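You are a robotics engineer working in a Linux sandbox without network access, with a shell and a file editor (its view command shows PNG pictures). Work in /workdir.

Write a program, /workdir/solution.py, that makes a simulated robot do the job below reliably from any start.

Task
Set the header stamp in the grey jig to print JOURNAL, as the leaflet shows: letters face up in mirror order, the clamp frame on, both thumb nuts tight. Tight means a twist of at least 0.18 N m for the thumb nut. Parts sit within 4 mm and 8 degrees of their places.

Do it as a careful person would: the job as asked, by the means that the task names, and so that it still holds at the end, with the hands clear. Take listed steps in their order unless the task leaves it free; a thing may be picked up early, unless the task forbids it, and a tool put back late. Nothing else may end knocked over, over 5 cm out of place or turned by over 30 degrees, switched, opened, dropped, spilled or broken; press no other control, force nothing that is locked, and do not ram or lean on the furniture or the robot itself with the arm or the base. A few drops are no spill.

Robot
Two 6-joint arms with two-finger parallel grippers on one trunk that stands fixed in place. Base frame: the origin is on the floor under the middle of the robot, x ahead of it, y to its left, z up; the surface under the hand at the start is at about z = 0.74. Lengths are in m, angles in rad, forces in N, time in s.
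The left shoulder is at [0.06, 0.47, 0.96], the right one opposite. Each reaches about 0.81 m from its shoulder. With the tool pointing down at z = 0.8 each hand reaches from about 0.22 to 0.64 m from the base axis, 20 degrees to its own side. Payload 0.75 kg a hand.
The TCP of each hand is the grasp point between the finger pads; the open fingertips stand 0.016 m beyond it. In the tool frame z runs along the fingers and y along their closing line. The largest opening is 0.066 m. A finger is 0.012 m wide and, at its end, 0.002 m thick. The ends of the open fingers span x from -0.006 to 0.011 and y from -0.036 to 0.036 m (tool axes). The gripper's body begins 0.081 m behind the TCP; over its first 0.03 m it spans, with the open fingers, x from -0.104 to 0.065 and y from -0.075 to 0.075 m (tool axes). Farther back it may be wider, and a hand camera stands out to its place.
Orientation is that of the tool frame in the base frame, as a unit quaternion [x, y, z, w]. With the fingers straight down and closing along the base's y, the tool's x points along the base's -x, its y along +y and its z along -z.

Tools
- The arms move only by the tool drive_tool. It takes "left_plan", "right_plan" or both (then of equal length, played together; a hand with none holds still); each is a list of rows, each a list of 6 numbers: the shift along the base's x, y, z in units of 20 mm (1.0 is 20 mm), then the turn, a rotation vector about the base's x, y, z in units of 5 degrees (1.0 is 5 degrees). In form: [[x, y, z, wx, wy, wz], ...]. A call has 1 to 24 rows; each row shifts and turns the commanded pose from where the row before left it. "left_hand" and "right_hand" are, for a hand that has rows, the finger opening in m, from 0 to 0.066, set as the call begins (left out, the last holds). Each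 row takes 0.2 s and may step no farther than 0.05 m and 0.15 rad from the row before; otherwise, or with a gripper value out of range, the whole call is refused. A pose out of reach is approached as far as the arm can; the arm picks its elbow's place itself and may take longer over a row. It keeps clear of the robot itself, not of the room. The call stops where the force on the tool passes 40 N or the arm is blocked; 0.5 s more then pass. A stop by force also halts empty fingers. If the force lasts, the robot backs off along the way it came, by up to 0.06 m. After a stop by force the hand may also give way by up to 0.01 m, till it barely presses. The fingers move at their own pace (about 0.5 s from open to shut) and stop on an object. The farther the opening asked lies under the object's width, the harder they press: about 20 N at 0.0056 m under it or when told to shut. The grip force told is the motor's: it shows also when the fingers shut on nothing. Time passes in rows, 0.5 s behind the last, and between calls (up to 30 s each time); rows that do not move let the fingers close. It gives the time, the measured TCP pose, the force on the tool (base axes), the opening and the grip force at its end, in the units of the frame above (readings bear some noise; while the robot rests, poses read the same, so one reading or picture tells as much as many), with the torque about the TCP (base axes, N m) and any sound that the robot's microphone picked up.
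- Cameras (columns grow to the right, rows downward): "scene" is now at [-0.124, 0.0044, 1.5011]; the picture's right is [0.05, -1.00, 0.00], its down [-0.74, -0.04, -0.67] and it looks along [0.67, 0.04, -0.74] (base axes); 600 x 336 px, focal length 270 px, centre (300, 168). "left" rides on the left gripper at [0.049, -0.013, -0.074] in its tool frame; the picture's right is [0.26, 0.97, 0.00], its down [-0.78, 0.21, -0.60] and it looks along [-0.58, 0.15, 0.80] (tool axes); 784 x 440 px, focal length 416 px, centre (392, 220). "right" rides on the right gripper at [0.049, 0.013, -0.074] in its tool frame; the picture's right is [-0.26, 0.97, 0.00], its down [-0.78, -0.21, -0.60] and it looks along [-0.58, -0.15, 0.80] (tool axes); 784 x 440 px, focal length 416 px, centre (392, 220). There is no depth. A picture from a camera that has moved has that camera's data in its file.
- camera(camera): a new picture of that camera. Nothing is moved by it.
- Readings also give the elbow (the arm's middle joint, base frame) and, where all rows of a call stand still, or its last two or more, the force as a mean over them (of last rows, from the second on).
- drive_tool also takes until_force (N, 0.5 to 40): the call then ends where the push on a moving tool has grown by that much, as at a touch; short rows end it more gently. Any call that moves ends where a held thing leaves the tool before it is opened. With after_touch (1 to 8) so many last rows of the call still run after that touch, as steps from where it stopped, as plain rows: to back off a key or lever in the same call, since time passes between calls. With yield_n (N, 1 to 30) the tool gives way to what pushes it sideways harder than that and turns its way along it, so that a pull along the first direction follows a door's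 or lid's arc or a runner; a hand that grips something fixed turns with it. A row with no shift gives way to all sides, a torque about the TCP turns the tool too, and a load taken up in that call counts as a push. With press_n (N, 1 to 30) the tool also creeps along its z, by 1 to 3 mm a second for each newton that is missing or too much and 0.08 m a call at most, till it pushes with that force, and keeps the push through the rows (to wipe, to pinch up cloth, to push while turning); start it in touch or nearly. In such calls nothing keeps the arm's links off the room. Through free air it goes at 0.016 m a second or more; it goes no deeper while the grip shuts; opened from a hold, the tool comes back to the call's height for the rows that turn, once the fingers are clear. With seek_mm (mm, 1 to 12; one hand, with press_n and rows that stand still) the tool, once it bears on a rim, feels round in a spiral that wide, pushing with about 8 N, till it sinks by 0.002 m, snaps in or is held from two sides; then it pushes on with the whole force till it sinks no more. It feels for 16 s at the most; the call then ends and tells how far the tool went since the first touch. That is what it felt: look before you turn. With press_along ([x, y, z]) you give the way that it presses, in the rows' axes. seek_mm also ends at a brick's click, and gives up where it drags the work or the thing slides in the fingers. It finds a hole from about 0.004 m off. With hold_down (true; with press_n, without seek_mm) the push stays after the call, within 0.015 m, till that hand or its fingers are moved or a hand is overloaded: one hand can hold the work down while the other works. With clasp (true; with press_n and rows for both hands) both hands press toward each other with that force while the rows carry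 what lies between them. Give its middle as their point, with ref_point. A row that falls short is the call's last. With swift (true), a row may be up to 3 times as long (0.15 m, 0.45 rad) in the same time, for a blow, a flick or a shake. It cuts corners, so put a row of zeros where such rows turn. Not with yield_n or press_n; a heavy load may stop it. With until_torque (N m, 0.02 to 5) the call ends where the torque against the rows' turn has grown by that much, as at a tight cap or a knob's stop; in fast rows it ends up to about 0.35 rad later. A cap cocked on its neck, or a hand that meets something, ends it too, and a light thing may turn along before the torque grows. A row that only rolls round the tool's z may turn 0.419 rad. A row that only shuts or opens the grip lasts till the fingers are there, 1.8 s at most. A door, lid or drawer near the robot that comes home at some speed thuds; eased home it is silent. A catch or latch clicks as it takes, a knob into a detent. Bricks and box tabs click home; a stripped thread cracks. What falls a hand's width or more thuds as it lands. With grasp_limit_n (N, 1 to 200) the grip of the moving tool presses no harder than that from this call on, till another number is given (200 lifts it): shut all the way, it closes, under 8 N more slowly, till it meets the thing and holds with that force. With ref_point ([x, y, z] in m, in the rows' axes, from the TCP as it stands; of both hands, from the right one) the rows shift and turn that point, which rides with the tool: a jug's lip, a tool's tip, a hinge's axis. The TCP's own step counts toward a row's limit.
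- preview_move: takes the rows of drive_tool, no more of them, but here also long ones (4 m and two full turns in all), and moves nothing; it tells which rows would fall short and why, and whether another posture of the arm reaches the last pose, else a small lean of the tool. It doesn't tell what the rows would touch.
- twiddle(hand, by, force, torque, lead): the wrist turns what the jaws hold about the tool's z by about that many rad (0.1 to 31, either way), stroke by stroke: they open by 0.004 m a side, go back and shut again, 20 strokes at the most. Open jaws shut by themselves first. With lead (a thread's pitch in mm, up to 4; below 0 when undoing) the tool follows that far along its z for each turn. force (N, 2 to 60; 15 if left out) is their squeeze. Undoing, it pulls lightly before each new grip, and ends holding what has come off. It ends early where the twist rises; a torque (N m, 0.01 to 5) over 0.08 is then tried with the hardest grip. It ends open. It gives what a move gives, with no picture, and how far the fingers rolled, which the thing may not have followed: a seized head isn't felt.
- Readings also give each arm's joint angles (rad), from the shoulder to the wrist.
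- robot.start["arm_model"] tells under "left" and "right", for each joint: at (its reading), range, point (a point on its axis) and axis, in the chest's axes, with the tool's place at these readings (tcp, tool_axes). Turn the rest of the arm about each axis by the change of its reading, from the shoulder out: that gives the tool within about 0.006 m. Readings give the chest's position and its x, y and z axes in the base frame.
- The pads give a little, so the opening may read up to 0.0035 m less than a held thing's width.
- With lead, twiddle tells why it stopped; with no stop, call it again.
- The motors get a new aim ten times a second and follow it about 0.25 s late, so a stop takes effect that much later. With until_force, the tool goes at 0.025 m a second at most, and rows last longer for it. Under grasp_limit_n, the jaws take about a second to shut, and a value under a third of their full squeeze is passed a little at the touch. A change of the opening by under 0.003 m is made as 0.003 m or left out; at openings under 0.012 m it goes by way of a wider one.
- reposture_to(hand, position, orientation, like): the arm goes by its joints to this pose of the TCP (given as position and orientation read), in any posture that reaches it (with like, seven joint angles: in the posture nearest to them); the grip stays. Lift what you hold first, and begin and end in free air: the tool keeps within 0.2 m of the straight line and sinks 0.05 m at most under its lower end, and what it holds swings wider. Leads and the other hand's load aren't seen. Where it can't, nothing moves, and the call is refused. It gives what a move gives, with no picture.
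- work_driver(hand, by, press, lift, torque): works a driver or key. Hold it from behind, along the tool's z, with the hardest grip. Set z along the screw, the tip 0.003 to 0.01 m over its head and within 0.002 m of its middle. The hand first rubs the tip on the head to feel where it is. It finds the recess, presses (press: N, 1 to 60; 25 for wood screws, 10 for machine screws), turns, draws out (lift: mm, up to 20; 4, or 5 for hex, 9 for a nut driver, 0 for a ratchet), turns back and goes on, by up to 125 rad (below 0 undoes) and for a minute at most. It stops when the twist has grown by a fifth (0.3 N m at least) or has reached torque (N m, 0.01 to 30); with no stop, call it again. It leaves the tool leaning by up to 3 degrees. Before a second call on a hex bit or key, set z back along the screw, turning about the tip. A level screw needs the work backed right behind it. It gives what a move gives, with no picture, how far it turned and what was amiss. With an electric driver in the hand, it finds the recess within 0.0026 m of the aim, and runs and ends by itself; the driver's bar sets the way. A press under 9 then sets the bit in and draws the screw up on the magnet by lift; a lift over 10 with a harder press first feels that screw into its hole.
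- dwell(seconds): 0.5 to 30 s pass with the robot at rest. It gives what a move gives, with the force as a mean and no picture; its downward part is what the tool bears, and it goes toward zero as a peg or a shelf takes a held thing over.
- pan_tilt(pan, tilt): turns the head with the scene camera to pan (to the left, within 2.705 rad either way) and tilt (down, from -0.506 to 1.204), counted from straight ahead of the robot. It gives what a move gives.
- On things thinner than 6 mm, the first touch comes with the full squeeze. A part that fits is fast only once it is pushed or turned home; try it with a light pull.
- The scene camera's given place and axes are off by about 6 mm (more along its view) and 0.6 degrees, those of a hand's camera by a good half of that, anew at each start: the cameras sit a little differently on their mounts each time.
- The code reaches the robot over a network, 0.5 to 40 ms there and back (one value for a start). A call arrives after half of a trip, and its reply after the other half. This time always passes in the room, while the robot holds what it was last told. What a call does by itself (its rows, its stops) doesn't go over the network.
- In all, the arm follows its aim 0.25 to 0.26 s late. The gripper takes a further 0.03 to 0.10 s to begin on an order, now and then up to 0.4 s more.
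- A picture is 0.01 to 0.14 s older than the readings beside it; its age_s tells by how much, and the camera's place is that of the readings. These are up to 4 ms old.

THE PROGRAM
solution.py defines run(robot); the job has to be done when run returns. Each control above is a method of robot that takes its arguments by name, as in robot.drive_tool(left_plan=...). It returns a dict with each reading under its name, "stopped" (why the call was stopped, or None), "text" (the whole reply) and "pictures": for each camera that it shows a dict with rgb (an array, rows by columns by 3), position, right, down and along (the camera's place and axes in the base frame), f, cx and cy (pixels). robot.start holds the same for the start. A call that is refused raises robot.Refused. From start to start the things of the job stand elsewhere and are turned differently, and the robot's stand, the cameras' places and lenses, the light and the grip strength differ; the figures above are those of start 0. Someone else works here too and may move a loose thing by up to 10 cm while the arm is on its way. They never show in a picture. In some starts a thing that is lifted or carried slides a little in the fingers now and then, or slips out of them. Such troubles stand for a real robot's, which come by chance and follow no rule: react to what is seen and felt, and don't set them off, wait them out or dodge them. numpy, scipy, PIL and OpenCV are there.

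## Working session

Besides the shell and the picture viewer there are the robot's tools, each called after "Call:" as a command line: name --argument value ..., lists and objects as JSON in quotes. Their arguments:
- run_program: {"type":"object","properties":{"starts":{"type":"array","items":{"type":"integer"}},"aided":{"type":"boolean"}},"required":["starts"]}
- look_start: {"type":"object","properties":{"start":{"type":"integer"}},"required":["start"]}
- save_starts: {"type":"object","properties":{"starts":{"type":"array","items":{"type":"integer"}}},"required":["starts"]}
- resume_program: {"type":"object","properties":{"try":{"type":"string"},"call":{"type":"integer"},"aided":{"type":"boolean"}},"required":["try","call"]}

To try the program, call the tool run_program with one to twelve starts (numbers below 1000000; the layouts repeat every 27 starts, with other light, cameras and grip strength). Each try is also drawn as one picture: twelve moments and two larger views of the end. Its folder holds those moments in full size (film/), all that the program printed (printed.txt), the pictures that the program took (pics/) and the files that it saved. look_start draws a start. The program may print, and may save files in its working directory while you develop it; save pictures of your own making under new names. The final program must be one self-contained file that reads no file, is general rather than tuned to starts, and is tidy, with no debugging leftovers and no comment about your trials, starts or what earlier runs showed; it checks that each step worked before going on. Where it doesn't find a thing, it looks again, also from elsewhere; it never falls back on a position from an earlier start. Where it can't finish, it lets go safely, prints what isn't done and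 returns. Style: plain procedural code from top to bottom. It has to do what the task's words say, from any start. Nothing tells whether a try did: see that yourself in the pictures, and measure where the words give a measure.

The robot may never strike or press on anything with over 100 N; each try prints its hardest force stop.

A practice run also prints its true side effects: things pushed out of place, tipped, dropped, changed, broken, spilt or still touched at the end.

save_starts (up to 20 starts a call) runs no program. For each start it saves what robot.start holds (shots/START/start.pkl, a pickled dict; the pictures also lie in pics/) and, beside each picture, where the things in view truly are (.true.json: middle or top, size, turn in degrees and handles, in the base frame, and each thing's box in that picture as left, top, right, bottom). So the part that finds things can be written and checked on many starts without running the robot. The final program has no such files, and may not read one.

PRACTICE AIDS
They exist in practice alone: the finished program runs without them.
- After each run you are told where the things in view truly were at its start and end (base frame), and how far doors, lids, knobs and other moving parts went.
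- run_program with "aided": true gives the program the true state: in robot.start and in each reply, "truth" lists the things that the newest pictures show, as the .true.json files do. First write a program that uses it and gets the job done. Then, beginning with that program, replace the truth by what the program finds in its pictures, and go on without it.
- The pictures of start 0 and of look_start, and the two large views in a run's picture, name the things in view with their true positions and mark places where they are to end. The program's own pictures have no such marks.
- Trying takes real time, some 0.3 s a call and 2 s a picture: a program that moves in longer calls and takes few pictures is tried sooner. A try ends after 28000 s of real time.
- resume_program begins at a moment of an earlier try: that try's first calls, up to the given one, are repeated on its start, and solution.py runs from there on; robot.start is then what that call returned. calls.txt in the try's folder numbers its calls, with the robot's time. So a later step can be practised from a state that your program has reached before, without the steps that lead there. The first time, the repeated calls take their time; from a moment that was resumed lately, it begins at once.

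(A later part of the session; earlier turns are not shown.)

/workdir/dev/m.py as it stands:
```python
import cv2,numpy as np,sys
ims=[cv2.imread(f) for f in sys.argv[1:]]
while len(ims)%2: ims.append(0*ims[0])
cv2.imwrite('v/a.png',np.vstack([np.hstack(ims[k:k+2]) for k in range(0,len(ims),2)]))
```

```bash
cd /workdir; cat runs/029_start29/log.txt | grep -v "miss \|stamp right\|stamp left\|fingers\|refind [JOURNA] True\|line_up True" | cut -c1-200 | head -190
```

```text
[281 564s]   by signs 446.7 6.7 805.2 56.4 18.1 111.0 | truth-est [ 79.3  64.  -31.8] yaw -20.8 tilt 25
[283 571s]   by signs 680.0 7.9 810.0 11.5 45.3 79.2 | truth-est [-153.4   60.8  -36.9] yaw 15.5 tilt 25
[285 584s]   by signs 477.0 -334.3 810.0 61.0 -45.5 39.7 | truth-est [ 52.9 408.1 -35.1] yaw 52.5 tilt 25
[288 596s]   by signs 490.4 -224.0 810.0 57.7 83.6 -109.3 | truth-est [ 39.5 297.9 -34.6] yaw 57.8 tilt 25
[290 612s]   by signs 530.3 62.3 771.6 -33.9 46.4 96.5 | truth-est [-1.4  4.6  1.8] yaw -5.0 tilt 25
[290 612s]  FALLEN FRAME True ('527.5 63.5 773.0 -11.0 26.1 98.6', np.float64(24.87181288934283), '| truth-est [ 1.   4.9 -0.7] yaw -1.3 tilt 25')
[290 612s]  SEATED frame False 14.6 98.5 -5.0 -10.9 26.2 99.0 in stamp 13.9 98.6 33.0 -11.1 26.1 99.0
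[290 612s] PART frame real 654s cpu 46s
[290 612s]  plan frame left cost 11.9 final False w 40.0 tool in part [ 0.   1.7 18.2] z [-0.   -0.16 -0.99] x [ 0.   1.  -0.2] to 350.0 -5.0 739.8 0.0 0.0 180.0 lean 0
[293 635s]   refind frame True score 0.81 alike 0.87 n 217 moved 0.3 -0.3 -0.9 -0.0 0.0 0.1 | truth-est [0.7 5.2 0.3] yaw -1.4 tilt 25
[293 635s]  SEATED frame False 15.0 98.2 -5.9 -10.9 26.2 99.0 in stamp 14.3 98.3 32.1 -11.1 26.1 99.0
[295 639s]    sink -2.6 1.2 -4.6 0.2 0.4 -0.2 in stamp 11.7 99.5 27.5 -10.6 26.2 98.9
[298 643s]   grip True score 0.84 alike 0.00 n 218 moved -1.3 0.2 0.6 0.3 -0.6 0.9 gap 39.5 | truth-est [0.5 5.4 0.2] yaw -1.2 tilt 24
[298 643s]  plan left left cost 10.8 final False w 40.0 tool in part [ 0.   2.9 13.8] z [-0.   -0.14 -0.99] x [ 0.   1.  -0.1] to 350.0 -5.0 739.8 0.0 0.0 0.0 lean 0
[300 655s]   grip True score 0.81 alike 0.00 n 218 moved 0.1 0.0 -0.2 -0.1 0.1 -0.1 gap 39.5 | truth-est [2.  4.3 0.2] yaw 0.2 tilt 0
[302 662s]    sink 0.7 0.0 6.1 -0.1 -0.1 -0.1 in stamp -162.3 28.8 3.4 -0.1 -0.1 0.3
[306 668s]   refind frame True score 0.85 alike 0.79 n 221 moved -0.3 1.9 -2.9 0.4 0.4 -0.1 | truth-est [ 2.5  3.1 -0.5] yaw 0.2 tilt 0
[306 668s]  SEATED frame False -162.3 31.9 -37.5 0.3 0.3 0.2 in stamp -162.5 30.7 0.5 0.3 0.3 0.2
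[309 677s]   refind L False score 0.88 alike 0.06 n 21 moved 1.5 -13.9 -1.5 1.0 0.1 0.7 | truth-est [-0.3  2.3  1.4] yaw -0.3 tilt 0
[311 684s]   refind L False score 0.38 alike 0.05 n 102 moved 0.2 -0.9 -0.7 0.4 0.0 -0.9 | truth-est [  1.  -10.9   0.6] yaw 1.3 tilt 0
[313 688s]   refind L False score 0.70 alike 0.37 n 31 moved 0.1 -8.6 -5.1 0.6 0.3 -0.2 | truth-est [ 1.  -3.2  5. ] yaw 0.6 tilt 0
[313 688s] ROW False
[320 732s]   noticed L FALLEN 441.6 -63.5 745.8 31.0 108.6 110.3 lean 89 | truth-est [1.8 4.5 0.9] yaw -5.7 tilt 90
[320 732s]  SEATED L False -71.5 -77.1 -24.2 31.4 108.6 110.5 in stamp -71.0 -29.1 5.8 30.7 108.8 110.5
[320 732s] PART L real 819s cpu 121s
[320 732s]  plan L right cost 46.6 final False w 20.0 tool in part [-0.  11.8 23.1] z [ 0.   -0.98  0.17] x [ 0.  -0.2 -1. ] to 410.0 -154.5 746.9 90.0 0.0 0.0 lean 90
[322 756s]   refind L True score 0.86 alike -0.26 n 59 moved -0.7 0.1 -0.1 0.1 0.0 0.0 | truth-est [2.5 4.4 1. ] yaw -5.8 tilt 90
[322 756s]  SEATED L False -72.2 -77.0 -24.3 31.5 108.5 110.7 in stamp -71.7 -29.1 5.7 30.7 108.7 110.7
[324 761s]    sink -1.1 0.2 -0.0 0.0 0.0 -0.1 in stamp -72.8 -28.8 5.7 30.8 108.7 110.6
[325 762s]  plan right right cost 42.4 final False w 20.0 tool in part [-1.7 11.7 22. ] z [-0.   -0.98  0.17] x [ 0.  -0.2 -1. ] to 410.0 -154.5 746.9 90.0 0.0 0.0 lean 90
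[328 772s]   grip True score 0.48 alike 0.00 n 53 moved -0.0 0.4 0.8 0.0 0.1 0.1 gap 18.8 | truth-est [1.9 4.7 0.3] yaw 39.3 tilt 91
[330 777s]    sink -0.5 -0.8 2.3 -0.1 0.1 -0.1 in stamp -102.4 -121.1 6.7 89.9 0.3 0.1
[334 781s]   noticed L FALLEN 408.3 -154.9 747.0 89.8 -0.3 0.2 lean 90 | truth-est [ 2.7  4.4 -0.1] yaw -0.2 tilt 90
[334 781s]  SEATED L False -104.7 -168.4 -23.0 89.8 -0.6 0.5 in stamp -103.6 -120.7 7.0 89.8 0.0 0.5
[334 781s] PART L real 876s cpu 138s
[334 781s]  plan L right cost 10.8 final False w 20.0 tool in part [ 0.   9.4 32.1] z [-0.   -0.77 -0.64] x [-0.  -0.6  0.8] to 411.7 -172.9 741.6 4.6 -17.0 -149.2 lean 13
[337 799s]   refind L True score 0.88 alike 0.28 n 95 moved -0.5 0.4 0.4 0.2 0.5 -0.7 | truth-est [ 3.4  4.  -0.4] yaw 0.9 tilt 90
[337 799s]  SEATED L False -105.3 -168.0 -22.6 90.0 -0.7 -0.4 in stamp -104.1 -120.3 7.4 90.0 -0.1 -0.4
[339 804s]    sink 0.4 0.0 2.1 0.2 -0.1 -0.1 in stamp -103.7 -120.3 9.6 90.2 -0.3 -0.4
[340 805s]  plan right right cost 8.7 final False w 20.0 tool in part [ 1.4 11.3 32.6] z [ 0.   -0.76 -0.65] x [-0.  -0.6  0.8] to 408.3 -167.1 741.6 12.7 3.4 29.9 lean 13
[342 813s]   grip True score 0.69 alike 0.00 n 43 moved 0.3 -0.2 -1.6 -0.2 0.6 0.5 gap 19.0 | truth-est [3.4 4.9 1.8] yaw -0.2 tilt 13
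[344 816s]    sink -1.4 -3.4 0.8 -0.6 0.3 -0.2 in stamp -104.9 -136.3 -0.2 12.2 3.9 30.0
[348 821s]   noticed L  408.1 -169.4 740.6 0.2 -0.1 29.8 lean 0 | truth-est [ 2.9  4.5 -1.1] yaw 0.2 tilt 0
[348 821s]  SEATED L False -105.0 -183.0 -29.4 0.2 -0.1 30.2 in stamp -103.7 -135.3 0.6 0.2 -0.1 30.2
[348 821s] PART L real 925s cpu 151s
[348 821s]  plan L right cost 14.3 final False w 20.0 tool in part [-0.  -1.9 35.8] z [ 0.    0.17 -0.98] x [-0.  -1.  -0.2] to 425.0 -5.0 740.0 0.0 0.0 0.0 lean 0
[350 829s]   refind L True score 0.80 alike 0.91 n 122 moved -0.5 0.5 -0.4 -0.2 -0.2 -0.2 | truth-est [ 3.5  3.9 -0.7] yaw 0.5 tilt 0
[350 829s]  SEATED L False -105.4 -182.5 -29.8 -0.1 -0.2 29.9 in stamp -104.1 -134.8 0.2 -0.1 -0.2 29.9
[353 834s]    sink 0.0 0.2 0.8 0.1 -0.1 0.0 in stamp -104.1 -134.6 1.0 -0.1 -0.4 30.0
[354 835s]  plan right right cost 13.3 final False w 20.0 tool in part [-0.  -1.9 36.3] z [ 0.    0.18 -0.98] x [ 0.  -1.  -0.2] to 425.0 -5.0 740.0 0.0 0.0 0.0 lean 0
[356 840s]   grip True score 0.80 alike 0.00 n 83 moved -0.2 -0.4 0.1 0.1 0.3 0.0 gap 19.0 | truth-est [2.2 4.4 0. ] yaw 0.8 tilt 0
[358 843s]    sink -1.2 -0.9 1.9 -0.4 0.2 -0.1 in stamp -89.1 28.4 -0.6 -0.4 0.2 0.3
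[362 847s]   refind L True score 0.82 alike 0.89 n 121 moved -0.0 0.2 0.1 -0.1 -0.2 0.1 | truth-est [2.2 4.5 1. ] yaw 0.9 tilt 0
[362 847s]  SEATED L False -89.2 -19.2 -30.5 -0.5 0.0 0.5 in stamp -89.1 28.6 -0.5 -0.5 0.0 0.5
[362 847s] PART L real 957s cpu 157s
[362 847s]  plan L left cost 7.1 final True w 20.0 tool in part [-0.   7.6 35. ] z [ 0.   -0.42 -0.91] x [-0.   0.9 -0.4] to 513.0 13.6 770.0 0.0 0.0 -0.4 lean 0
[365 858s]   refind L True score 0.90 alike 0.77 n 124 moved 0.6 -0.2 0.1 0.4 -0.3 0.4 | truth-est [1.7 4.8 0.9] yaw 0.5 tilt 0
[365 858s]  SEATED L False -88.8 -19.4 -30.4 -0.1 -0.3 0.9 in stamp -88.7 28.4 -0.4 -0.1 -0.3 0.9
[367 861s]    sink 0.5 -0.2 -0.3 -0.2 -0.2 0.3 in stamp -88.2 28.3 -0.7 -0.3 -0.5 1.2
[368 862s]  plan left left cost 5.4 final True w 20.0 tool in part [ 0.1  7.6 34.2] z [ 0.01 -0.43 -0.91] x [ 0.   0.9 -0.4] to 513.3 13.6 770.0 0.0 0.0 -0.4 lean 0
[370 865s]   grip True score 0.81 alike 0.00 n 76 moved 0.0 0.1 0.2 0.1 0.1 -0.2 gap 19.0 | truth-est [1.7 5.7 0.1] yaw -0.3 tilt 1
[375 874s]    sink -0.4 0.0 0.9 0.0 0.1 -0.1 in stamp -0.4 49.6 30.4 0.0 0.1 -0.1
[379 879s]   refind L True score 0.91 alike 0.82 n 95 moved -0.3 0.3 0.1 -0.1 -0.2 0.0 | truth-est [ 1.6  5.  -1. ] yaw 0.5 tilt 0
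[379 879s]  SEATED L True -0.7 2.2 0.5 -0.1 -0.1 -0.1 in stamp -0.7 49.8 30.5 -0.1 -0.1 -0.1
[379 879s]  SEATED frame False -162.4 31.8 -37.5 0.3 0.3 0.3 in stamp -162.6 30.6 0.5 0.3 0.3 0.3
[382 887s]   refind L True score 0.89 alike 0.82 n 94 moved 0.2 0.3 -0.4 0.0 0.1 -0.2 | truth-est [ 1.3  4.7 -0.5] yaw 0.7 tilt 0
[382 887s] ROW True
[382 887s] PART frame real 1005s cpu 165s
[382 887s]  plan frame right cost 4.1 final True w 40.0 tool in part [ -0.  -13.4  18.6] z [ 0.    0.31 -0.95] x [0.  1.  0.3] to 512.8 -34.8 778.0 0.0 0.0 179.6 lean 0
[384 895s]   refind frame True score 0.84 alike 0.76 n 198 moved 0.4 -1.5 -0.4 -0.1 -0.2 -0.1 | truth-est [ 2.2  4.6 -0.1] yaw 0.3 tilt 0
[384 895s]  SEATED frame False -162.0 30.3 -37.9 0.2 0.1 0.1 in stamp -162.2 29.1 0.1 0.2 0.1 0.1
[387 901s]    sink 0.4 0.6 -0.9 -0.1 -0.1 -0.0 in stamp -161.8 29.6 -0.8 0.1 -0.0 0.1
[390 904s]   grip True score 0.86 alike 0.00 n 151 moved 0.3 -0.3 -1.5 -1.4 -0.1 -0.0 gap 39.3 | truth-est [2.1 4.3 1.4] yaw 0.5 tilt 0
[390 904s]  plan right right cost 3.0 final True w 40.0 tool in part [  0.1 -12.9  18.4] z [ 0.    0.33 -0.94] x [0.  0.9 0.3] to 512.8 -34.8 778.0 0.0 0.0 -0.4 lean 0
[392 911s]   grip True score 0.85 alike 0.00 n 151 moved -0.0 -0.3 0.0 0.1 0.0 -0.0 gap 39.3 | truth-est [1.8 5.7 1.6] yaw 0.3 tilt 1
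[398 925s]    sink 0.1 -0.4 0.9 -0.0 0.1 -0.0 in stamp 0.1 -1.2 50.9 -0.0 0.1 -0.0
[399 926s]    sink -1.3 -1.6 -2.5 -0.3 0.4 -0.1 in stamp -1.3 -1.6 43.5 -0.3 0.4 -0.1
[400 926s]    sink 0.5 -0.4 1.1 0.0 0.1 0.1 in stamp 0.5 -0.4 37.1 0.0 0.1 0.1
[404 931s]   refind frame True score 0.86 alike 0.73 n 139 moved 0.3 -0.1 -0.3 -0.0 -0.0 -0.2 | truth-est [1.4 6.3 1.1] yaw 0.6 tilt 0
[404 931s]  SEATED frame True 0.8 -0.5 -1.1 0.0 0.0 -0.1 in stamp 0.8 -0.5 36.9 0.0 0.0 -0.1
[404 931s] CYCLE 0 []
[404 931s]  plan frame right cost 14.9 final False w 40.0 tool in part [-0.  -4.5 18.6] z [ 0.    0.41 -0.91] x [0.  0.9 0.4] to 365.0 70.0 739.8 0.0 0.0 180.0 lean 0
[406 937s]   refind frame True score 0.88 alike 0.69 n 163 moved -0.3 -0.0 0.2 0.0 0.1 -0.1 | truth-est [1.6 6.4 1. ] yaw 0.6 tilt 0
[408 941s]    sink -0.4 -0.1 0.1 0.2 0.1 0.1 in stamp 0.2 -0.6 37.1 0.2 0.2 -0.1
[414 951s]   by signs 544.3 -26.0 774.0 -6.1 46.7 -20.1 | truth-est [ 23.8  -1.8 -24.7] yaw 23.3 tilt 175
[416 958s]   by signs 572.3 -25.2 746.7 2.0 10.6 -0.3 | truth-est [-2.  -2.6  1.4] yaw 2.3 tilt 175
[418 971s]   by signs 570.8 -29.1 748.5 4.7 9.2 2.9 | truth-est [-0.4  1.4 -0.5] yaw -0.9 tilt 175
[418 971s]  FALLEN FRAME True ('569.6 -32.9 748.2 4.8 0.0 1.7', np.float64(4.779870460506852), '| truth-est [ 1.4  5.2 -0.2] yaw 0.3 tilt 175')
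[418 971s]  SEATED frame False 56.8 1.9 -29.8 4.8 -0.0 2.1 in stamp 56.8 2.4 8.2 4.8 0.0 2.1
[420 981s]   refind L True score 0.91 alike 0.83 n 83 moved 0.0 -0.4 -0.2 -0.1 -0.0 0.3 | truth-est [ 1.3  5.1 -0.3] yaw 0.4 tilt 0
[420 981s] ROW True
[420 981s] PART frame real 1127s cpu 205s
[420 981s]  plan frame left cost 24.3 final False w 48.2 tool in part [-7.  81.9 18.2] z [ 0.54 -0.   -0.84] x [ 0.8 -0.   0.5] to 365.0 70.0 739.8 0.0 0.0 180.0 lean 0
[424 996s]   refind frame True score 0.89 alike 0.82 n 370 moved -0.4 0.3 0.2 -0.3 0.4 -0.2 | truth-est [ 1.7  4.9 -0.4] yaw 0.6 tilt 175
[424 996s]  SEATED frame False 56.5 2.1 -29.5 4.5 0.4 1.9 in stamp 56.5 2.5 8.5 4.5 0.4 1.9
[428 1005s]    line_up False 5.3 2.2 5.9 -0.6 -0.6 0.4 z 12.5
[428 1005s]  SEATED frame False 56.5 2.1 -29.5 4.5 0.4 1.9 in stamp 56.5 2.5 8.5 4.5 0.4 1.9
[432 1017s]   refind L True score 0.89 alike 0.87 n 80 moved 0.1 0.4 -0.1 0.1 0.0 -0.4 | truth-est [ 1.2  4.7 -0.2] yaw 0.7 tilt 0
[432 1017s] ROW True
[432 1017s] PART frame real 1164s cpu 212s
[432 1017s]  plan frame right cost 17.2 final False w 48.2 tool in part [ -3.3 -81.9  18.4] z [ 0.21 -0.   -0.98] x [ 1.  -0.   0.2] to 350.0 -5.0 739.8 0.0 0.0 180.0 lean 0
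[435 1028s]   refind frame True score 0.84 alike 0.60 n 323 moved 0.4 -0.8 0.3 -0.1 -0.1 0.1 | truth-est [ 1.3  5.7 -0.8] yaw 0.5 tilt 175
[435 1028s]  SEATED frame False 56.9 1.3 -29.2 4.4 0.3 2.0 in stamp 56.9 1.7 8.8 4.4 0.3 2.0
[438 1034s]    sink -1.3 -0.1 -1.8 -0.2 0.4 0.0 in stamp 55.6 1.7 6.9 4.3 0.7 2.0
[441 1038s]   grip True score 0.77 alike 0.00 n 169 moved 0.0 -0.6 -0.4 -0.1 0.1 0.1 gap 47.7 | truth-est [ 2.   5.7 -0.3] yaw 0.3 tilt 176
[441 1038s]  plan right right cost 10.9 final False w 48.2 tool in part [ -3.8 -81.9  17.1] z [ 0.21 -0.   -0.98] x [ 1.  -0.   0.2] to 350.0 -5.0 739.8 0.0 0.0 0.0 lean 0
[443 1047s]   grip True score 0.83 alike 0.00 n 171 moved -0.1 -0.1 -0.3 -0.0 0.6 -0.0 gap 47.7 | truth-est [ 2.1  4.4 -0.2] yaw 0.2 tilt 179
[445 1053s]    sink 0.1 -0.9 2.5 -0.2 0.1 0.1 in stamp -162.9 27.6 -0.2 -0.2 0.1 0.5
[446 1053s]    ! drive_tool stopped in row 1 (right hand): the force on the tool passed its limit at 40 N (the readings are from after the stop); the commanded pose is now the measured one stopped in 
[449 1057s]   refind frame True score 0.83 alike 0.78 n 252 moved -0.2 0.1 0.4 0.6 -0.2 -0.1 | truth-est [ 2.1  3.7 -0.2] yaw 1.0 tilt 180
[449 1057s]  SEATED frame False -162.8 28.9 -37.8 0.4 -0.1 0.4 in stamp -163.0 27.7 0.2 0.4 -0.1 0.4
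[452 1066s]   refind L True score 0.84 alike 0.85 n 82 moved -0.2 0.3 -0.1 0.1 0.0 0.0 | truth-est [ 1.4  4.4 -0.2] yaw 0.7 tilt 0
[452 1066s] ROW True
[452 1066s] PART frame real 1219s cpu 228s
[452 1066s]  plan frame right cost 4.1 final True w 40.0 tool in part [ -0.  -13.4  18.6] z [ 0.    0.31 -0.95] x [0.  1.  0.3] to 512.7 -34.7 778.0 0.0 0.0 179.6 lean 0
[454 1073s]   refind frame True score 0.85 alike 0.76 n 200 moved 0.2 0.0 -0.2 -0.1 -0.2 -0.0 | truth-est [ 1.9  3.7 -0. ] yaw 1.0 tilt 180
[454 1073s]  SEATED frame False -162.6 29.0 -38.0 0.3 -0.3 0.4 in stamp -162.9 27.7 0.0 0.3 -0.3 0.4
[456 1077s]    sink 0.4 -1.9 0.0 -0.2 0.3 -0.1 in stamp -162.4 25.8 0.0 0.1 0.0 0.3
[459 1080s]   grip True score 0.84 alike 0.00 n 161 moved 0.3 -0.3 -1.2 -1.1 0.2 0.2 gap 39.3 | truth-est [1.7 4.1 1.6] yaw 0.9 tilt 180
[459 1080s]  plan right right cost 2.8 final True w 40.0 tool in part [  0.1 -15.3  19.2] z [ 0.    0.33 -0.95] x [0.  0.9 0.3] to 512.7 -34.7 778.0 0.0 0.0 -0.4 lean 0
[461 1087s]   grip True score 0.81 alike 0.00 n 161 moved -0.0 -0.1 -0.1 -0.0 -0.0 0.0 gap 39.3 | truth-est [1.8 5.  1.6] yaw 0.4 tilt 179
[464 1096s]    sink -1.2 -0.8 -0.9 -0.0 0.1 -0.2 in stamp -1.2 -1.6 49.1 -0.0 0.1 -0.2
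[465 1096s]    sink -1.2 -1.8 -1.9 -0.1 0.2 -0.1 in stamp -1.2 -1.8 44.1 -0.1 0.2 -0.1
[466 1097s]    sink -0.7 -1.6 0.6 0.0 0.1 -0.3 in stamp -0.7 -1.6 36.6 0.0 0.1 -0.3
[470 1101s]   refind frame True score 0.85 alike 0.73 n 157 moved 0.7 -0.3 0.4 0.1 -0.1 -0.1 | truth-est [2.2 5.5 1. ] yaw 0.9 tilt 180
[470 1101s]  SEATED frame True 0.0 -1.9 -1.0 0.1 0.1 -0.5 in stamp 0.1 -1.9 37.0 0.1 0.1 -0.5
[470 1101s] CYCLE 1 []
[470 1101s]  plan frame right cost 14.6 final False w 40.0 tool in part [ -0.  -13.9  18.6] z [ 0.    0.36 -0.93] x [0.  0.9 0.4] to 350.0 -5.0 739.8 0.0 0.0 180.0 lean 0
[472 1108s]   refind frame True score 0.89 alike 0.73 n 120 moved -0.1 0.3 0.4 0.1 0.1 0.1 | truth-est [2.3 5.3 0.6] yaw 0.8 tilt 180
[474 1112s]    sink -1.7 -1.6 -3.9 -0.5 0.5 -0.1 in stamp -1.7 -3.2 33.5 -0.3 0.6 -0.5
[480 1122s]   by signs 409.3 -43.7 798.0 74.2 16.5 127.9 | truth-est [ 53.3  -7.  -47.1] yaw 36.0 tilt 151
[482 1130s]   by signs 456.2 -49.7 762.8 0.1 19.5 168.2 | truth-est [  9.7  -2.2 -13.7] yaw 10.8 tilt 151
[484 1144s]   by signs 463.7 -54.4 759.2 -3.8 -54.6 0.6 | truth-est [ 5.5  3.2 -8.5] yaw -0.7 tilt 151
[484 1144s]  FALLEN FRAME True ('466.3 -55.3 750.4 -0.4 -29.3 -0.3', np.float64(29.29471275171493), '| truth-est [ 1.6  4.3 -0.9] yaw 0.3 tilt 151')
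[484 1144s]  SEATED frame False -46.5 -20.7 -27.6 -0.5 -29.3 0.1 in stamp -46.4 -21.0 10.4 -0.3 -29.3 0.1
[486 1159s]   refind L True score 0.90 alike 0.87 n 92 moved 0.5 -1.0 -0.2 0.0 0.1 0.3 | truth-est [0.8 4.4 0. ] yaw 0.5 tilt 0
[486 1159s] ROW True
[486 1159s] PART frame real 1342s cpu 275s
[486 1159s]  plan frame right cost 15.7 final False w 48.2 tool in part [  3.8 -81.9  18.5] z [-0.26  0.   -0.97] x [ 1.  -0.  -0.3] to 350.0 -5.0 739.8 0.0 0.0 180.0 lean 0
[489 1171s]   refind frame True score 0.93 alike 0.84 n 367 moved 0.2 0.1 -0.5 0.3 0.1 0.0 | truth-est [ 1.5  4.2 -0.4] yaw 0.4 tilt 151
[489 1171s]  SEATED frame False -46.4 -20.5 -28.1 -0.2 -29.2 0.0 in stamp -46.2 -20.9 9.9 -0.0 -29.2 0.0
[493 1180s]    line_up False -1.0 4.7 4.1 0.3 -0.4 0.4 z 13.9
[493 1180s]  SEATED frame False -46.4 -20.5 -28.1 -0.2 -29.2 0.0 in stamp -46.2 -20.9 9.9 -0.0 -29.2 0.0
[496 1188s]   refind L True score 0.92 alike 0.87 n 91 moved 0.1 0.0 0.1 -0.1 -0.0 0.2 | truth-est [ 0.7  4.4 -0. ] yaw 0.2 tilt 0
[496 1188s] ROW True
[496 1188s] PART frame real 1372s cpu 282s
[496 1188s]  plan frame right cost 15.8 final False w 48.2 tool in part [  3.8 -81.9  18.5] z [-0.26  0.   -0.97] x [ 1.  -0.  -0.3] to 350.0 -5.0 739.8 0.0 0.0 180.0 lean 0
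[499 1199s]   refind frame True score 0.93 alike 0.84 n 353 moved 0.3 3.6 0.2 0.1 -0.4 -0.0 | truth-est [ 2.2  4.6 -0.6] yaw 0.4 tilt 151
[499 1199s]  SEATED frame False -46.1 -16.9 -27.9 -0.2 -29.5 -0.0 in stamp -46.0 -17.3 10.1 0.0 -29.5 -0.0
[505 1211s]    line_up False 0.6 1.4 5.1 0.0 -0.3 0.0 z 14.1
[505 1211s]  SEATED frame False -46.1 -16.9 -27.9 -0.2 -29.5 -0.0 in stamp -46.0 -17.3 10.1 0.0 -29.5 -0.0
[508 1219s]   refind L True score 0.93 alike 0.85 n 82 moved 0.1 -0.0 0.0 -0.1 0.0 -0.1 | truth-est [ 0.6  4.4 -0. ] yaw 0.4 tilt 0
[508 1219s] ROW True
[508 1219s] PART frame real 1406s cpu 288s
[508 1219s]  plan frame right cost 15.8 final False w 48.2 tool in part [  3.8 -81.9  18.5] z [-0.26  0.   -0.97] x [ 1.  -0.  -0.3] to 350.0 -5.0 739.8 0.0 0.0 180.0 lean 0
[511 1231s]   refind frame True score 0.92 alike 0.84 n 331 moved 0.8 7.5 0.1 -0.1 -0.6 -0.0 | truth-est [ 2.4  5.1 -0.7] yaw 0.4 tilt 150
[511 1231s]  SEATED frame False -45.3 -9.5 -27.8 -0.3 -30.1 -0.0 in stamp -45.2 -9.8 10.2 -0.1 -30.1 -0.0
[518 1244s]    sink -0.5 -3.1 -2.3 -0.4 0.3 -0.2 in stamp -45.7 -12.9 7.9 -0.5 -29.8 -0.2
[521 1248s]   grip True score 0.67 alike 0.00 n 175 moved -0.5 -0.1 -0.4 -0.2 0.4 0.0 gap 47.7 | truth-est [2.2 2.8 0.1] yaw 0.3 tilt 151
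[521 1248s]  plan right right cost 11.1 final False w 48.2 tool in part [  2.1 -82.   17.1] z [-0.26 -0.   -0.97] x [ 1.   0.  -0.3] to 350.0 -5.0 739.8 0.0 0.0 0.0 lean 0
[523 1256s]   grip True score 0.78 alike 0.00 n 171 moved 0.7 0.1 0.8 -0.0 -0.9 0.0 gap 47.7 | truth-est [ 1.   4.2 -1. ] yaw 0.0 tilt 179
[525 1262s]    sink 0.1 -0.5 5.1 0.1 0.2 -0.1 in stamp -163.0 28.0 2.4 0.1 0.2 0.3
[529 1266s]   refind frame True score 0.83 alike 0.79 n 264 moved -0.5 0.2 -1.9 -0.1 -0.7 -0.2 | truth-est [ 1.5  4.3 -0.6] yaw 0.4 tilt 180
[529 1266s]  SEATED frame False -163.4 29.4 -37.4 -0.1 -0.5 0.0 in stamp -163.6 28.2 0.6 -0.1 -0.5 0.0
[532 1276s]   refind L True score 0.88 alike 0.86 n 81 moved -0.1 -0.1 -0.0 -0.1 -0.1 0.0 | truth-est [0.7 4.5 0. ] yaw 0.3 tilt 0
[532 1276s] ROW True
[532 1276s] PART frame real 1485s cpu 306s
[532 1276s]  plan frame right cost 4.2 final True w 40.0 tool in part [ -0.  -13.4  18.6] z [ 0.    0.31 -0.95] x [0.  1.  0.3] to 512.9 -34.7 778.0 0.0 0.0 179.6 lean 0
[534 1283s]   refind frame True score 0.87 alike 0.77 n 200 moved 0.2 -0.1 -0.5 0.2 -0.1 0.1 | truth-est [ 1.3  4.4 -0.1] yaw 0.3 tilt 180
[534 1283s]  SEATED frame False -163.2 29.3 -37.9 0.2 -0.6 0.1 in stamp -163.4 28.1 0.1 0.2 -0.6 0.1
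[537 1289s]    sink 0.4 -0.4 -0.8 0.0 -0.0 -0.1 in stamp -163.0 27.7 -0.7 0.2 -0.7 -0.0
[540 1293s]   grip True score 0.83 alike 0.00 n 157 moved 0.4 -0.1 -1.2 -1.3 0.1 -0.0 gap 39.3 | truth-est [1.5 3.4 1.1] yaw 0.5 tilt 180
[540 1293s]  plan right right cost 3.1 final True w 40.0 tool in part [  0.1 -14.   18.5] z [ 0.    0.33 -0.94] x [0.  0.9 0.3] to 512.9 -34.7 778.0 0.0 0.0 -0.4 lean 0
[542 1299s]   grip True score 0.77 alike 0.00 n 158 moved 0.0 -0.6 -0.4 0.6 -0.1 0.0 gap 39.3 | truth-est [2.  5.6 1.3] yaw 0.3 tilt 179
[545 1307s]    sink 0.3 -1.3 -0.4 -0.2 0.1 -0.0 in stamp -0.7 -2.1 49.6 -0.2 0.1 -0.0
[546 1308s]    sink -1.0 -2.5 -2.9 -0.4 0.4 0.0 in stamp -1.0 -2.5 43.1 -0.4 0.4 0.0
[547 1309s]    sink 0.4 -1.1 0.8 -0.0 0.1 0.1 in stamp 0.4 -1.1 36.8 -0.0 0.1 0.1
[551 1313s]   refind frame True score 0.86 alike 0.73 n 162 moved 0.3 0.4 0.1 0.2 0.0 -0.1 | truth-est [1.5 5.4 1.1] yaw 0.4 tilt 180
[551 1313s]  SEATED frame True 0.7 -0.7 -1.1 0.1 0.1 -0.0 in stamp 0.7 -0.7 36.9 0.1 0.1 -0.0
[551 1313s] CYCLE 2 []
[552 1319s] END real 1548s cpu 318s
```

```bash
cd /workdir; python3 dev/m.py runs/029_start29/d384_refind.jpg runs/029_start29/d454_refind.jpg; ls runs/029_start29/pics | grep right | awk 'NR%12==0' | tr '\n' ' '; python3 - <<'EOF'
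import pickle,cv2,numpy as np
V={v.call:v for v in pickle.load(open('runs/029_start29/views.pkl','rb'))}
cv2.imwrite('v/a.png',np.vstack([np.hstack([V[c].rgb[:,:,::-1] for c in cs]) for cs in ((384,454),(404,470))]))
EOF
```

```text
363_right.png 390_right.png 433_right.png 468_right.png 501_right.png 524_right.png 553_right.png 587_right.png 
```

View /workdir/v/a.png

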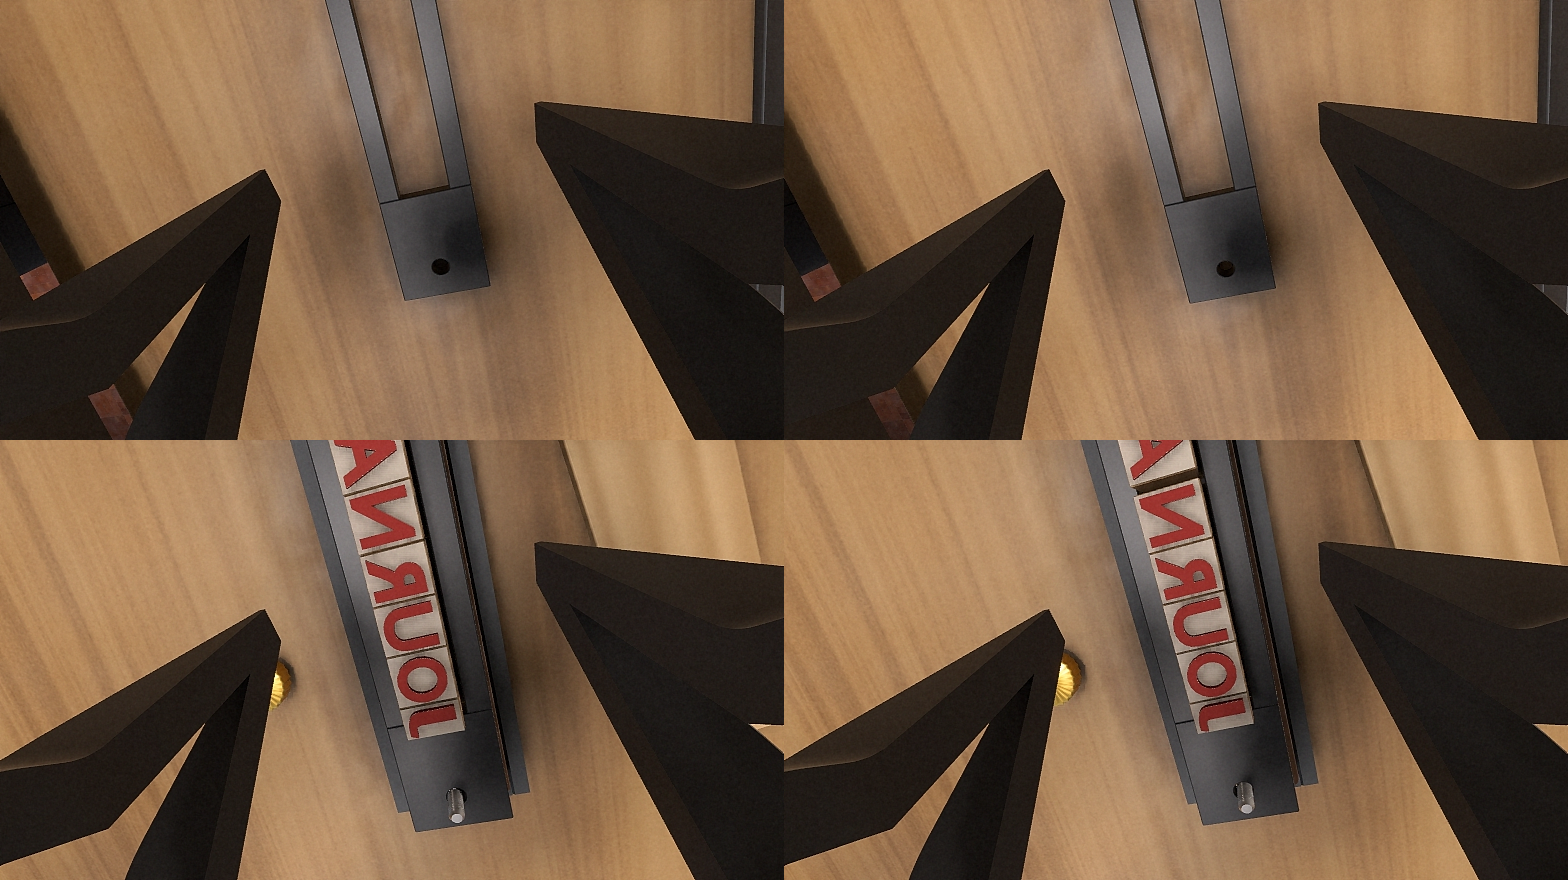

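```bash
cd /workdir && ls && wc -l src/*.py && cat build.py && cat dev/hooks.py
```

```text
build.py
dev
pics
runs
shots
solution.py
src
src_015
src_016
src_021
src_024
src_025
src_028
start0
v
   60 src/a_geom.py
   96 src/b_kin.py
  132 src/b_shapes.py
  227 src/c_vision.py
  211 src/d_arms.py
  212 src/e_plan.py
  438 src/f_find.py
  363 src/g_job.py
 1739 total
import sys,glob,base64,re
s=''.join(open(f).read() for f in sorted(glob.glob('src/*.py')))
a=sys.argv[1:]
if a:
    s+=open('dev/hooks.py').read()
    if len(a)>1:
        s+=f"\nSTATE={base64.b64encode(open(a[1],'rb').read())!r}\nCALL={re.findall(r'[0-9]+',a[1])[-1]}\n"+open(a[2]).read()
compile(s,'solution.py','exec');open('solution.py','w').write(s);print(len(s.split('\n')),'lines')


# ======== dev hooks
import pickle, time, traceback, base64
DEV = Bag(log=open('log.txt', 'w'), calls=0, t=0, truth=[], n=0, world=None, views=[], t0=time.time())
np.set_printoptions(precision=2, suppress=True, linewidth=200)
def say(*a): print(f'[{DEV.calls} {DEV.t:.0f}s]', *a, file=DEV.log, flush=True)
def fmt(s): return ' '.join(f'{v:.1f}' for v in np.r_[s[:3], np.degrees(s[3:])])
def pp(T): return 'None' if T is None else fmt(between(np.eye(4), T))
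class Proxy:
    def __init__(s, r): s.r = r; s.start = r.start; s.Refused = r.Refused
    def __getattr__(s, k):
        def f(**kw):
            r = getattr(s.r, k)(**kw); DEV.calls += 1; DEV.t = r.get('t', DEV.t); DEV.last = r
            if r.get('truth'): DEV.truth = r['truth']
            extra = [l for l in r['text'].split('\n') if not l.startswith(('t:', 'left_', 'right_', 'chest', 'head', 'left joints', 'right joints', 'stops so far')) and l.strip()]
            if k != 'camera' and (extra or r['stopped']): say('   !', k, r['stopped'], ' | '.join(extra)[:420])
            return r
        return f
def true_miss(T, shape):
    name, z = ('thumb nut', 6.5) if shape is NUT else ('clamp frame', 4) if shape is FRAME else ('header stamp block', 0) if shape is STAMP else ('letter block', 16.5)
    c = carry(T, z * Z); L = [t for t in DEV.truth if t['name'] == name]
    if not L: return ''
    t = min(L, key=lambda t: norm(np.array(t['centre']) * 1000 - c))
    return f"| truth-est {np.round(np.array(t['centre']) * 1000 - c, 1)} yaw {(t['yaw'] + 90 - yaw_of(T) + 90) % 180 - 90:.1f} tilt {t.get('tilt')}"
def snap(view, items, tag, sc=1):
    im = cv2.resize(np.ascontiguousarray(view.rgb[:, :, ::-1]).astype(np.uint8), None, fx=sc, fy=sc, interpolation=cv2.INTER_CUBIC)
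    for k, (sh, T) in enumerate(items):
        P, _ = seen_edges(view, sh, T, [i for j, i in enumerate(items) if j != k])
        for u in (project(view, carry(T, P)) + .5) * sc - .5: cv2.circle(im, tuple(int(x) for x in np.round(u * 16)), 9, [(0, 255, 0), (255, 255, 0), (0, 255, 255)][k % 3], -1, cv2.LINE_AA, 4)
    cv2.putText(im, f'{DEV.calls} {tag}', (3, 14), 0, .5, (0, 255, 255), 1); cv2.imwrite(f'd{DEV.calls:03d}_{tag}.jpg', im)
def wrap(name, after=None, before=None):
    if name not in globals(): return
    f = globals()[name]
    def g(*a, **k):
        if before: before(*a, **k)
        r = f(*a, **k)
        if after: after(r, *a, **k)
        return r
    globals()[name] = g
DEV.fits = []
def _loc(r, *a, **k): DEV.fit = r; DEV.fits = DEV.fits[-60:] + [r]
wrap('locate', _loc); wrap('fit_edges', _loc)
def fs(): return f'score {DEV.fit.score:.2f} alike {getattr(DEV.fit, "alike", 0):.2f} n {DEV.fit.count}'
def _bs(w, arm, v): DEV.fit = None; DEV.sp = w.stamp.pose
def _ss(r, w, arm, v):
    if DEV.fit: say('  stamp', arm.name, r, fs(), 'seen-model', fmt(between(DEV.sp, DEV.fit.pose)), 'rest', fmt(between(w.stamp.pose, true_camera(arm, arm.q) @ w.sights[-1].pose)) if r else '')
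wrap('sight_stamp', _ss, _bs)
def _lk(v, w, arm): DEV.views.append(Bag(call=DEV.calls, rgb=v.rgb.astype(np.uint8), cam=v.cam, f=v.f, centre=v.centre, tool=tool_of(arm), gap=arm.gap, arm=arm.name, truth=DEV.truth))
wrap('look', _lk)
def _br(w, v, p, *a, **k): DEV.was = p.pose
def _rf(r, w, v, p, *a, **k):
    if r: DEV.fit = next(f for f in DEV.fits if f.pose is p.pose)
    say('  refind', p.name, r, fs(), 'moved', fmt(between(DEV.was, DEV.fit.pose)), true_miss(DEV.fit.pose, p.shape)); snap(v, [(p.shape, DEV.fit.pose)] + standing(w, p), 'refind')
wrap('refind', _rf, _br)
def _bg(w, arm, v): DEV.was = tool_of(arm) @ arm.grip; DEV.fits = []
def _mg(r, w, arm, v):
    DEV.fit = min(DEV.fits, key=lambda f: norm(between(f.pose, tool_of(arm) @ arm.grip))) if r else max(DEV.fits, key=lambda f: f.score)
    say('  grip', r, fs(), 'moved', fmt(between(DEV.was, DEV.fit.pose)), f'gap {arm.gap:.1f}', true_miss(DEV.fit.pose, arm.load.shape)); snap(v, [(arm.load.shape, DEV.fit.pose)] + standing(w), 'grip')
wrap('measure_grip', _mg, _bg)
def _bn(w, v, *a): DEV.known = {n: p.pose for n, p in w.parts.items()}
def _nt(r, w, v, *a):
    for n, p in w.parts.items():
        if p.pose is not DEV.known[n]: say('  noticed', n, 'FALLEN' * bool(p.fallen), pp(p.pose), f'lean {lean_of(p.pose):.0f}', true_miss(p.pose, p.shape)); p.last is not None and snap(v, [(p.shape, p.pose)], 'notice')
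wrap('notice', _nt, _bn)
def _pl(r, w, x, *a): say(' plan', x.name, 'NONE' if not np.isfinite(r.cost) else f'{r.arm.name} cost {r.cost:.1f} final {r.final} w {r.width} tool in part {np.round(inv(r.grip)[:3, 3], 1)} z {np.round(inv(r.grip)[:3, 2], 2)} x {np.round(inv(r.grip)[:3, 0], 1)} to {pp(r.place)} lean {lean_of(r.place):.0f}')
wrap('plan_pick', _pl); wrap('plan_place', _pl)
wrap('learn_miss', lambda r, arm, T, g: g < .89 and say('      miss', fmt(between(T, tool_of(arm))), f'elbow {arm.q[2] - BENT:.2f}'))
wrap('line_up', lambda r, w, arm, grip, goal, *a, **k: say('   line_up', r, fmt(between(goal, tool_of(arm) @ grip)), f'z {goal[2, 3] - TABLE:.1f}'))
wrap('sink', lambda r, w, arm, grip, goal: say('   sink', fmt(between(goal, tool_of(arm) @ grip)), 'in stamp', pp(inv(w.stamp.pose) @ tool_of(arm) @ grip)))
wrap('travel', lambda r, w, arm, T, *a, **k: say('    travel', arm.name, r, np.round(T[:3, 3]), 'miss', fmt(between(T, tool_of(arm))), f'gap {arm.gap:.1f}'))
wrap('set_fingers', lambda r, w, arm, g: say('   fingers', g, f'-> {arm.gap:.1f} force', DEV.last[arm.name + '_grasp_force']))
wrap('seated', lambda r, w, p: say(' SEATED', p.name, r, fmt(between(goal_of(w, p), p.pose)), 'in stamp', pp(inv(w.stamp.pose) @ p.pose)))
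wrap('roll', lambda r, w, arm, a, **k: a > 0 and say(f'   roll {a:.2f}', r, f'q5 {arm.q[5]:.2f} twist {arm.twist:.2f} gap {arm.gap:.1f} pads', np.round(carry(inv(w.stamp.pose) @ tool_of(arm), PAD * Z), 1)))
wrap('swing', lambda r, w, arm, T, sh: say('   swing', len(sh), np.round(sh[-1 if len(sh) < 5 else 0], 1), 'in stamp', pp(inv(w.stamp.pose) @ tool_of(arm) @ arm.grip)))
wrap('row_stands', lambda r, w: say('ROW', r)); wrap('read_label', lambda r, w, p: say(' LABEL', p.name, p.unread, pp(p.pose)))
wrap('twist_tight', lambda r, *a: say(f' TWIST {r:.2f}'))
wrap('tighten', lambda r, w, p: say('TIGHT', p.name, r, p.pose is not None and (pp(inv(w.stamp.pose) @ p.pose), true_miss(p.pose, NUT)), [t['yaw'] for t in DEV.truth if t['name'] == 'thumb nut']), lambda w, p: _fp(w, p))
wrap('bend_elbow', lambda r, w, a: say('   BEND', a.name, a.q))
wrap('scan', lambda r, v, sh, *a: say(' scan', [pp(T) for T in r]))
wrap('frame_by_signs', lambda r, w, vs: say('  by signs', pp(r), true_miss(r, FRAME)))
wrap('find_fallen_frame', lambda r, w: say(' FALLEN FRAME', r, r and (pp(w.parts['frame'].pose), lean_of(w.parts['frame'].pose), true_miss(w.parts['frame'].pose, FRAME))))
wrap('find_stamp', lambda r, w: say('STAMP', r, pp(w.stamp.pose), [a.errors * np.r_[[1e3] * 6, [1] * 6, [1e3] * 3] for a in w.arms]))
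def _state(w):
    return dict(stamp=w.stamp, sights=w.sights, arms=w.arms, doubt=w.doubt, bare=np.packbits(w.bare), rests=[T for _, T in w.rests],
                parts={n: {k: v for k, v in vars(p).items() if k not in ('shape', 'tools', 'widths', 'efforts', 'turns', 'fuss')} for n, p in w.parts.items()})
def _fp(w, p):
    say('PART', p.name, f'real {time.time() - DEV.t0:.0f}s cpu {time.process_time():.0f}s'); DEV.world = w
    if all(a.load is None for a in w.arms): pickle.dump(_state(w), open(f'state_{DEV.calls}.pkl', 'wb'))
wrap('bring_nearer', None, _fp)
def restore(robot, blob):
    s = pickle.loads(base64.b64decode(blob)); w = Bag(robot=robot, parts=new_parts(), stamp=s['stamp'], sights=s['sights'], arms=s['arms'], doubt=s['doubt'], rests=[(REST, T) for T in s['rests']], mirages=[], yaws=cycle((20, 60, -20, 90, 40)), frame_aims=cycle(FRAME_AIMS))
    w.bare = np.unpackbits(s['bare'])[:GROUND[..., 0].size].reshape(GROUND.shape[:2]) > 0
    take_readings(w, robot.start)
    for a in w.arms: a.miss = getattr(a, 'miss', np.zeros(6))
    for n, d in s['parts'].items():
        vars(w.parts[n]).update(d)
        if n in WORD and w.parts[n].fallen: w.parts[n].shape = BLANKS[n]
    return w
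_run = run
def run(robot):
    try:
        if 'STATE' in globals():
            DEV.calls = CALL; w = restore(Proxy(robot), STATE)
            experiment(w)
        else: _run(Proxy(robot))
    except Exception:
        say(traceback.format_exc()); print(traceback.format_exc()[-600:])
    say('END', f'real {time.time() - DEV.t0:.0f}s cpu {time.process_time():.0f}s')
    pickle.dump(DEV.views, open('views.pkl', 'wb'))
```

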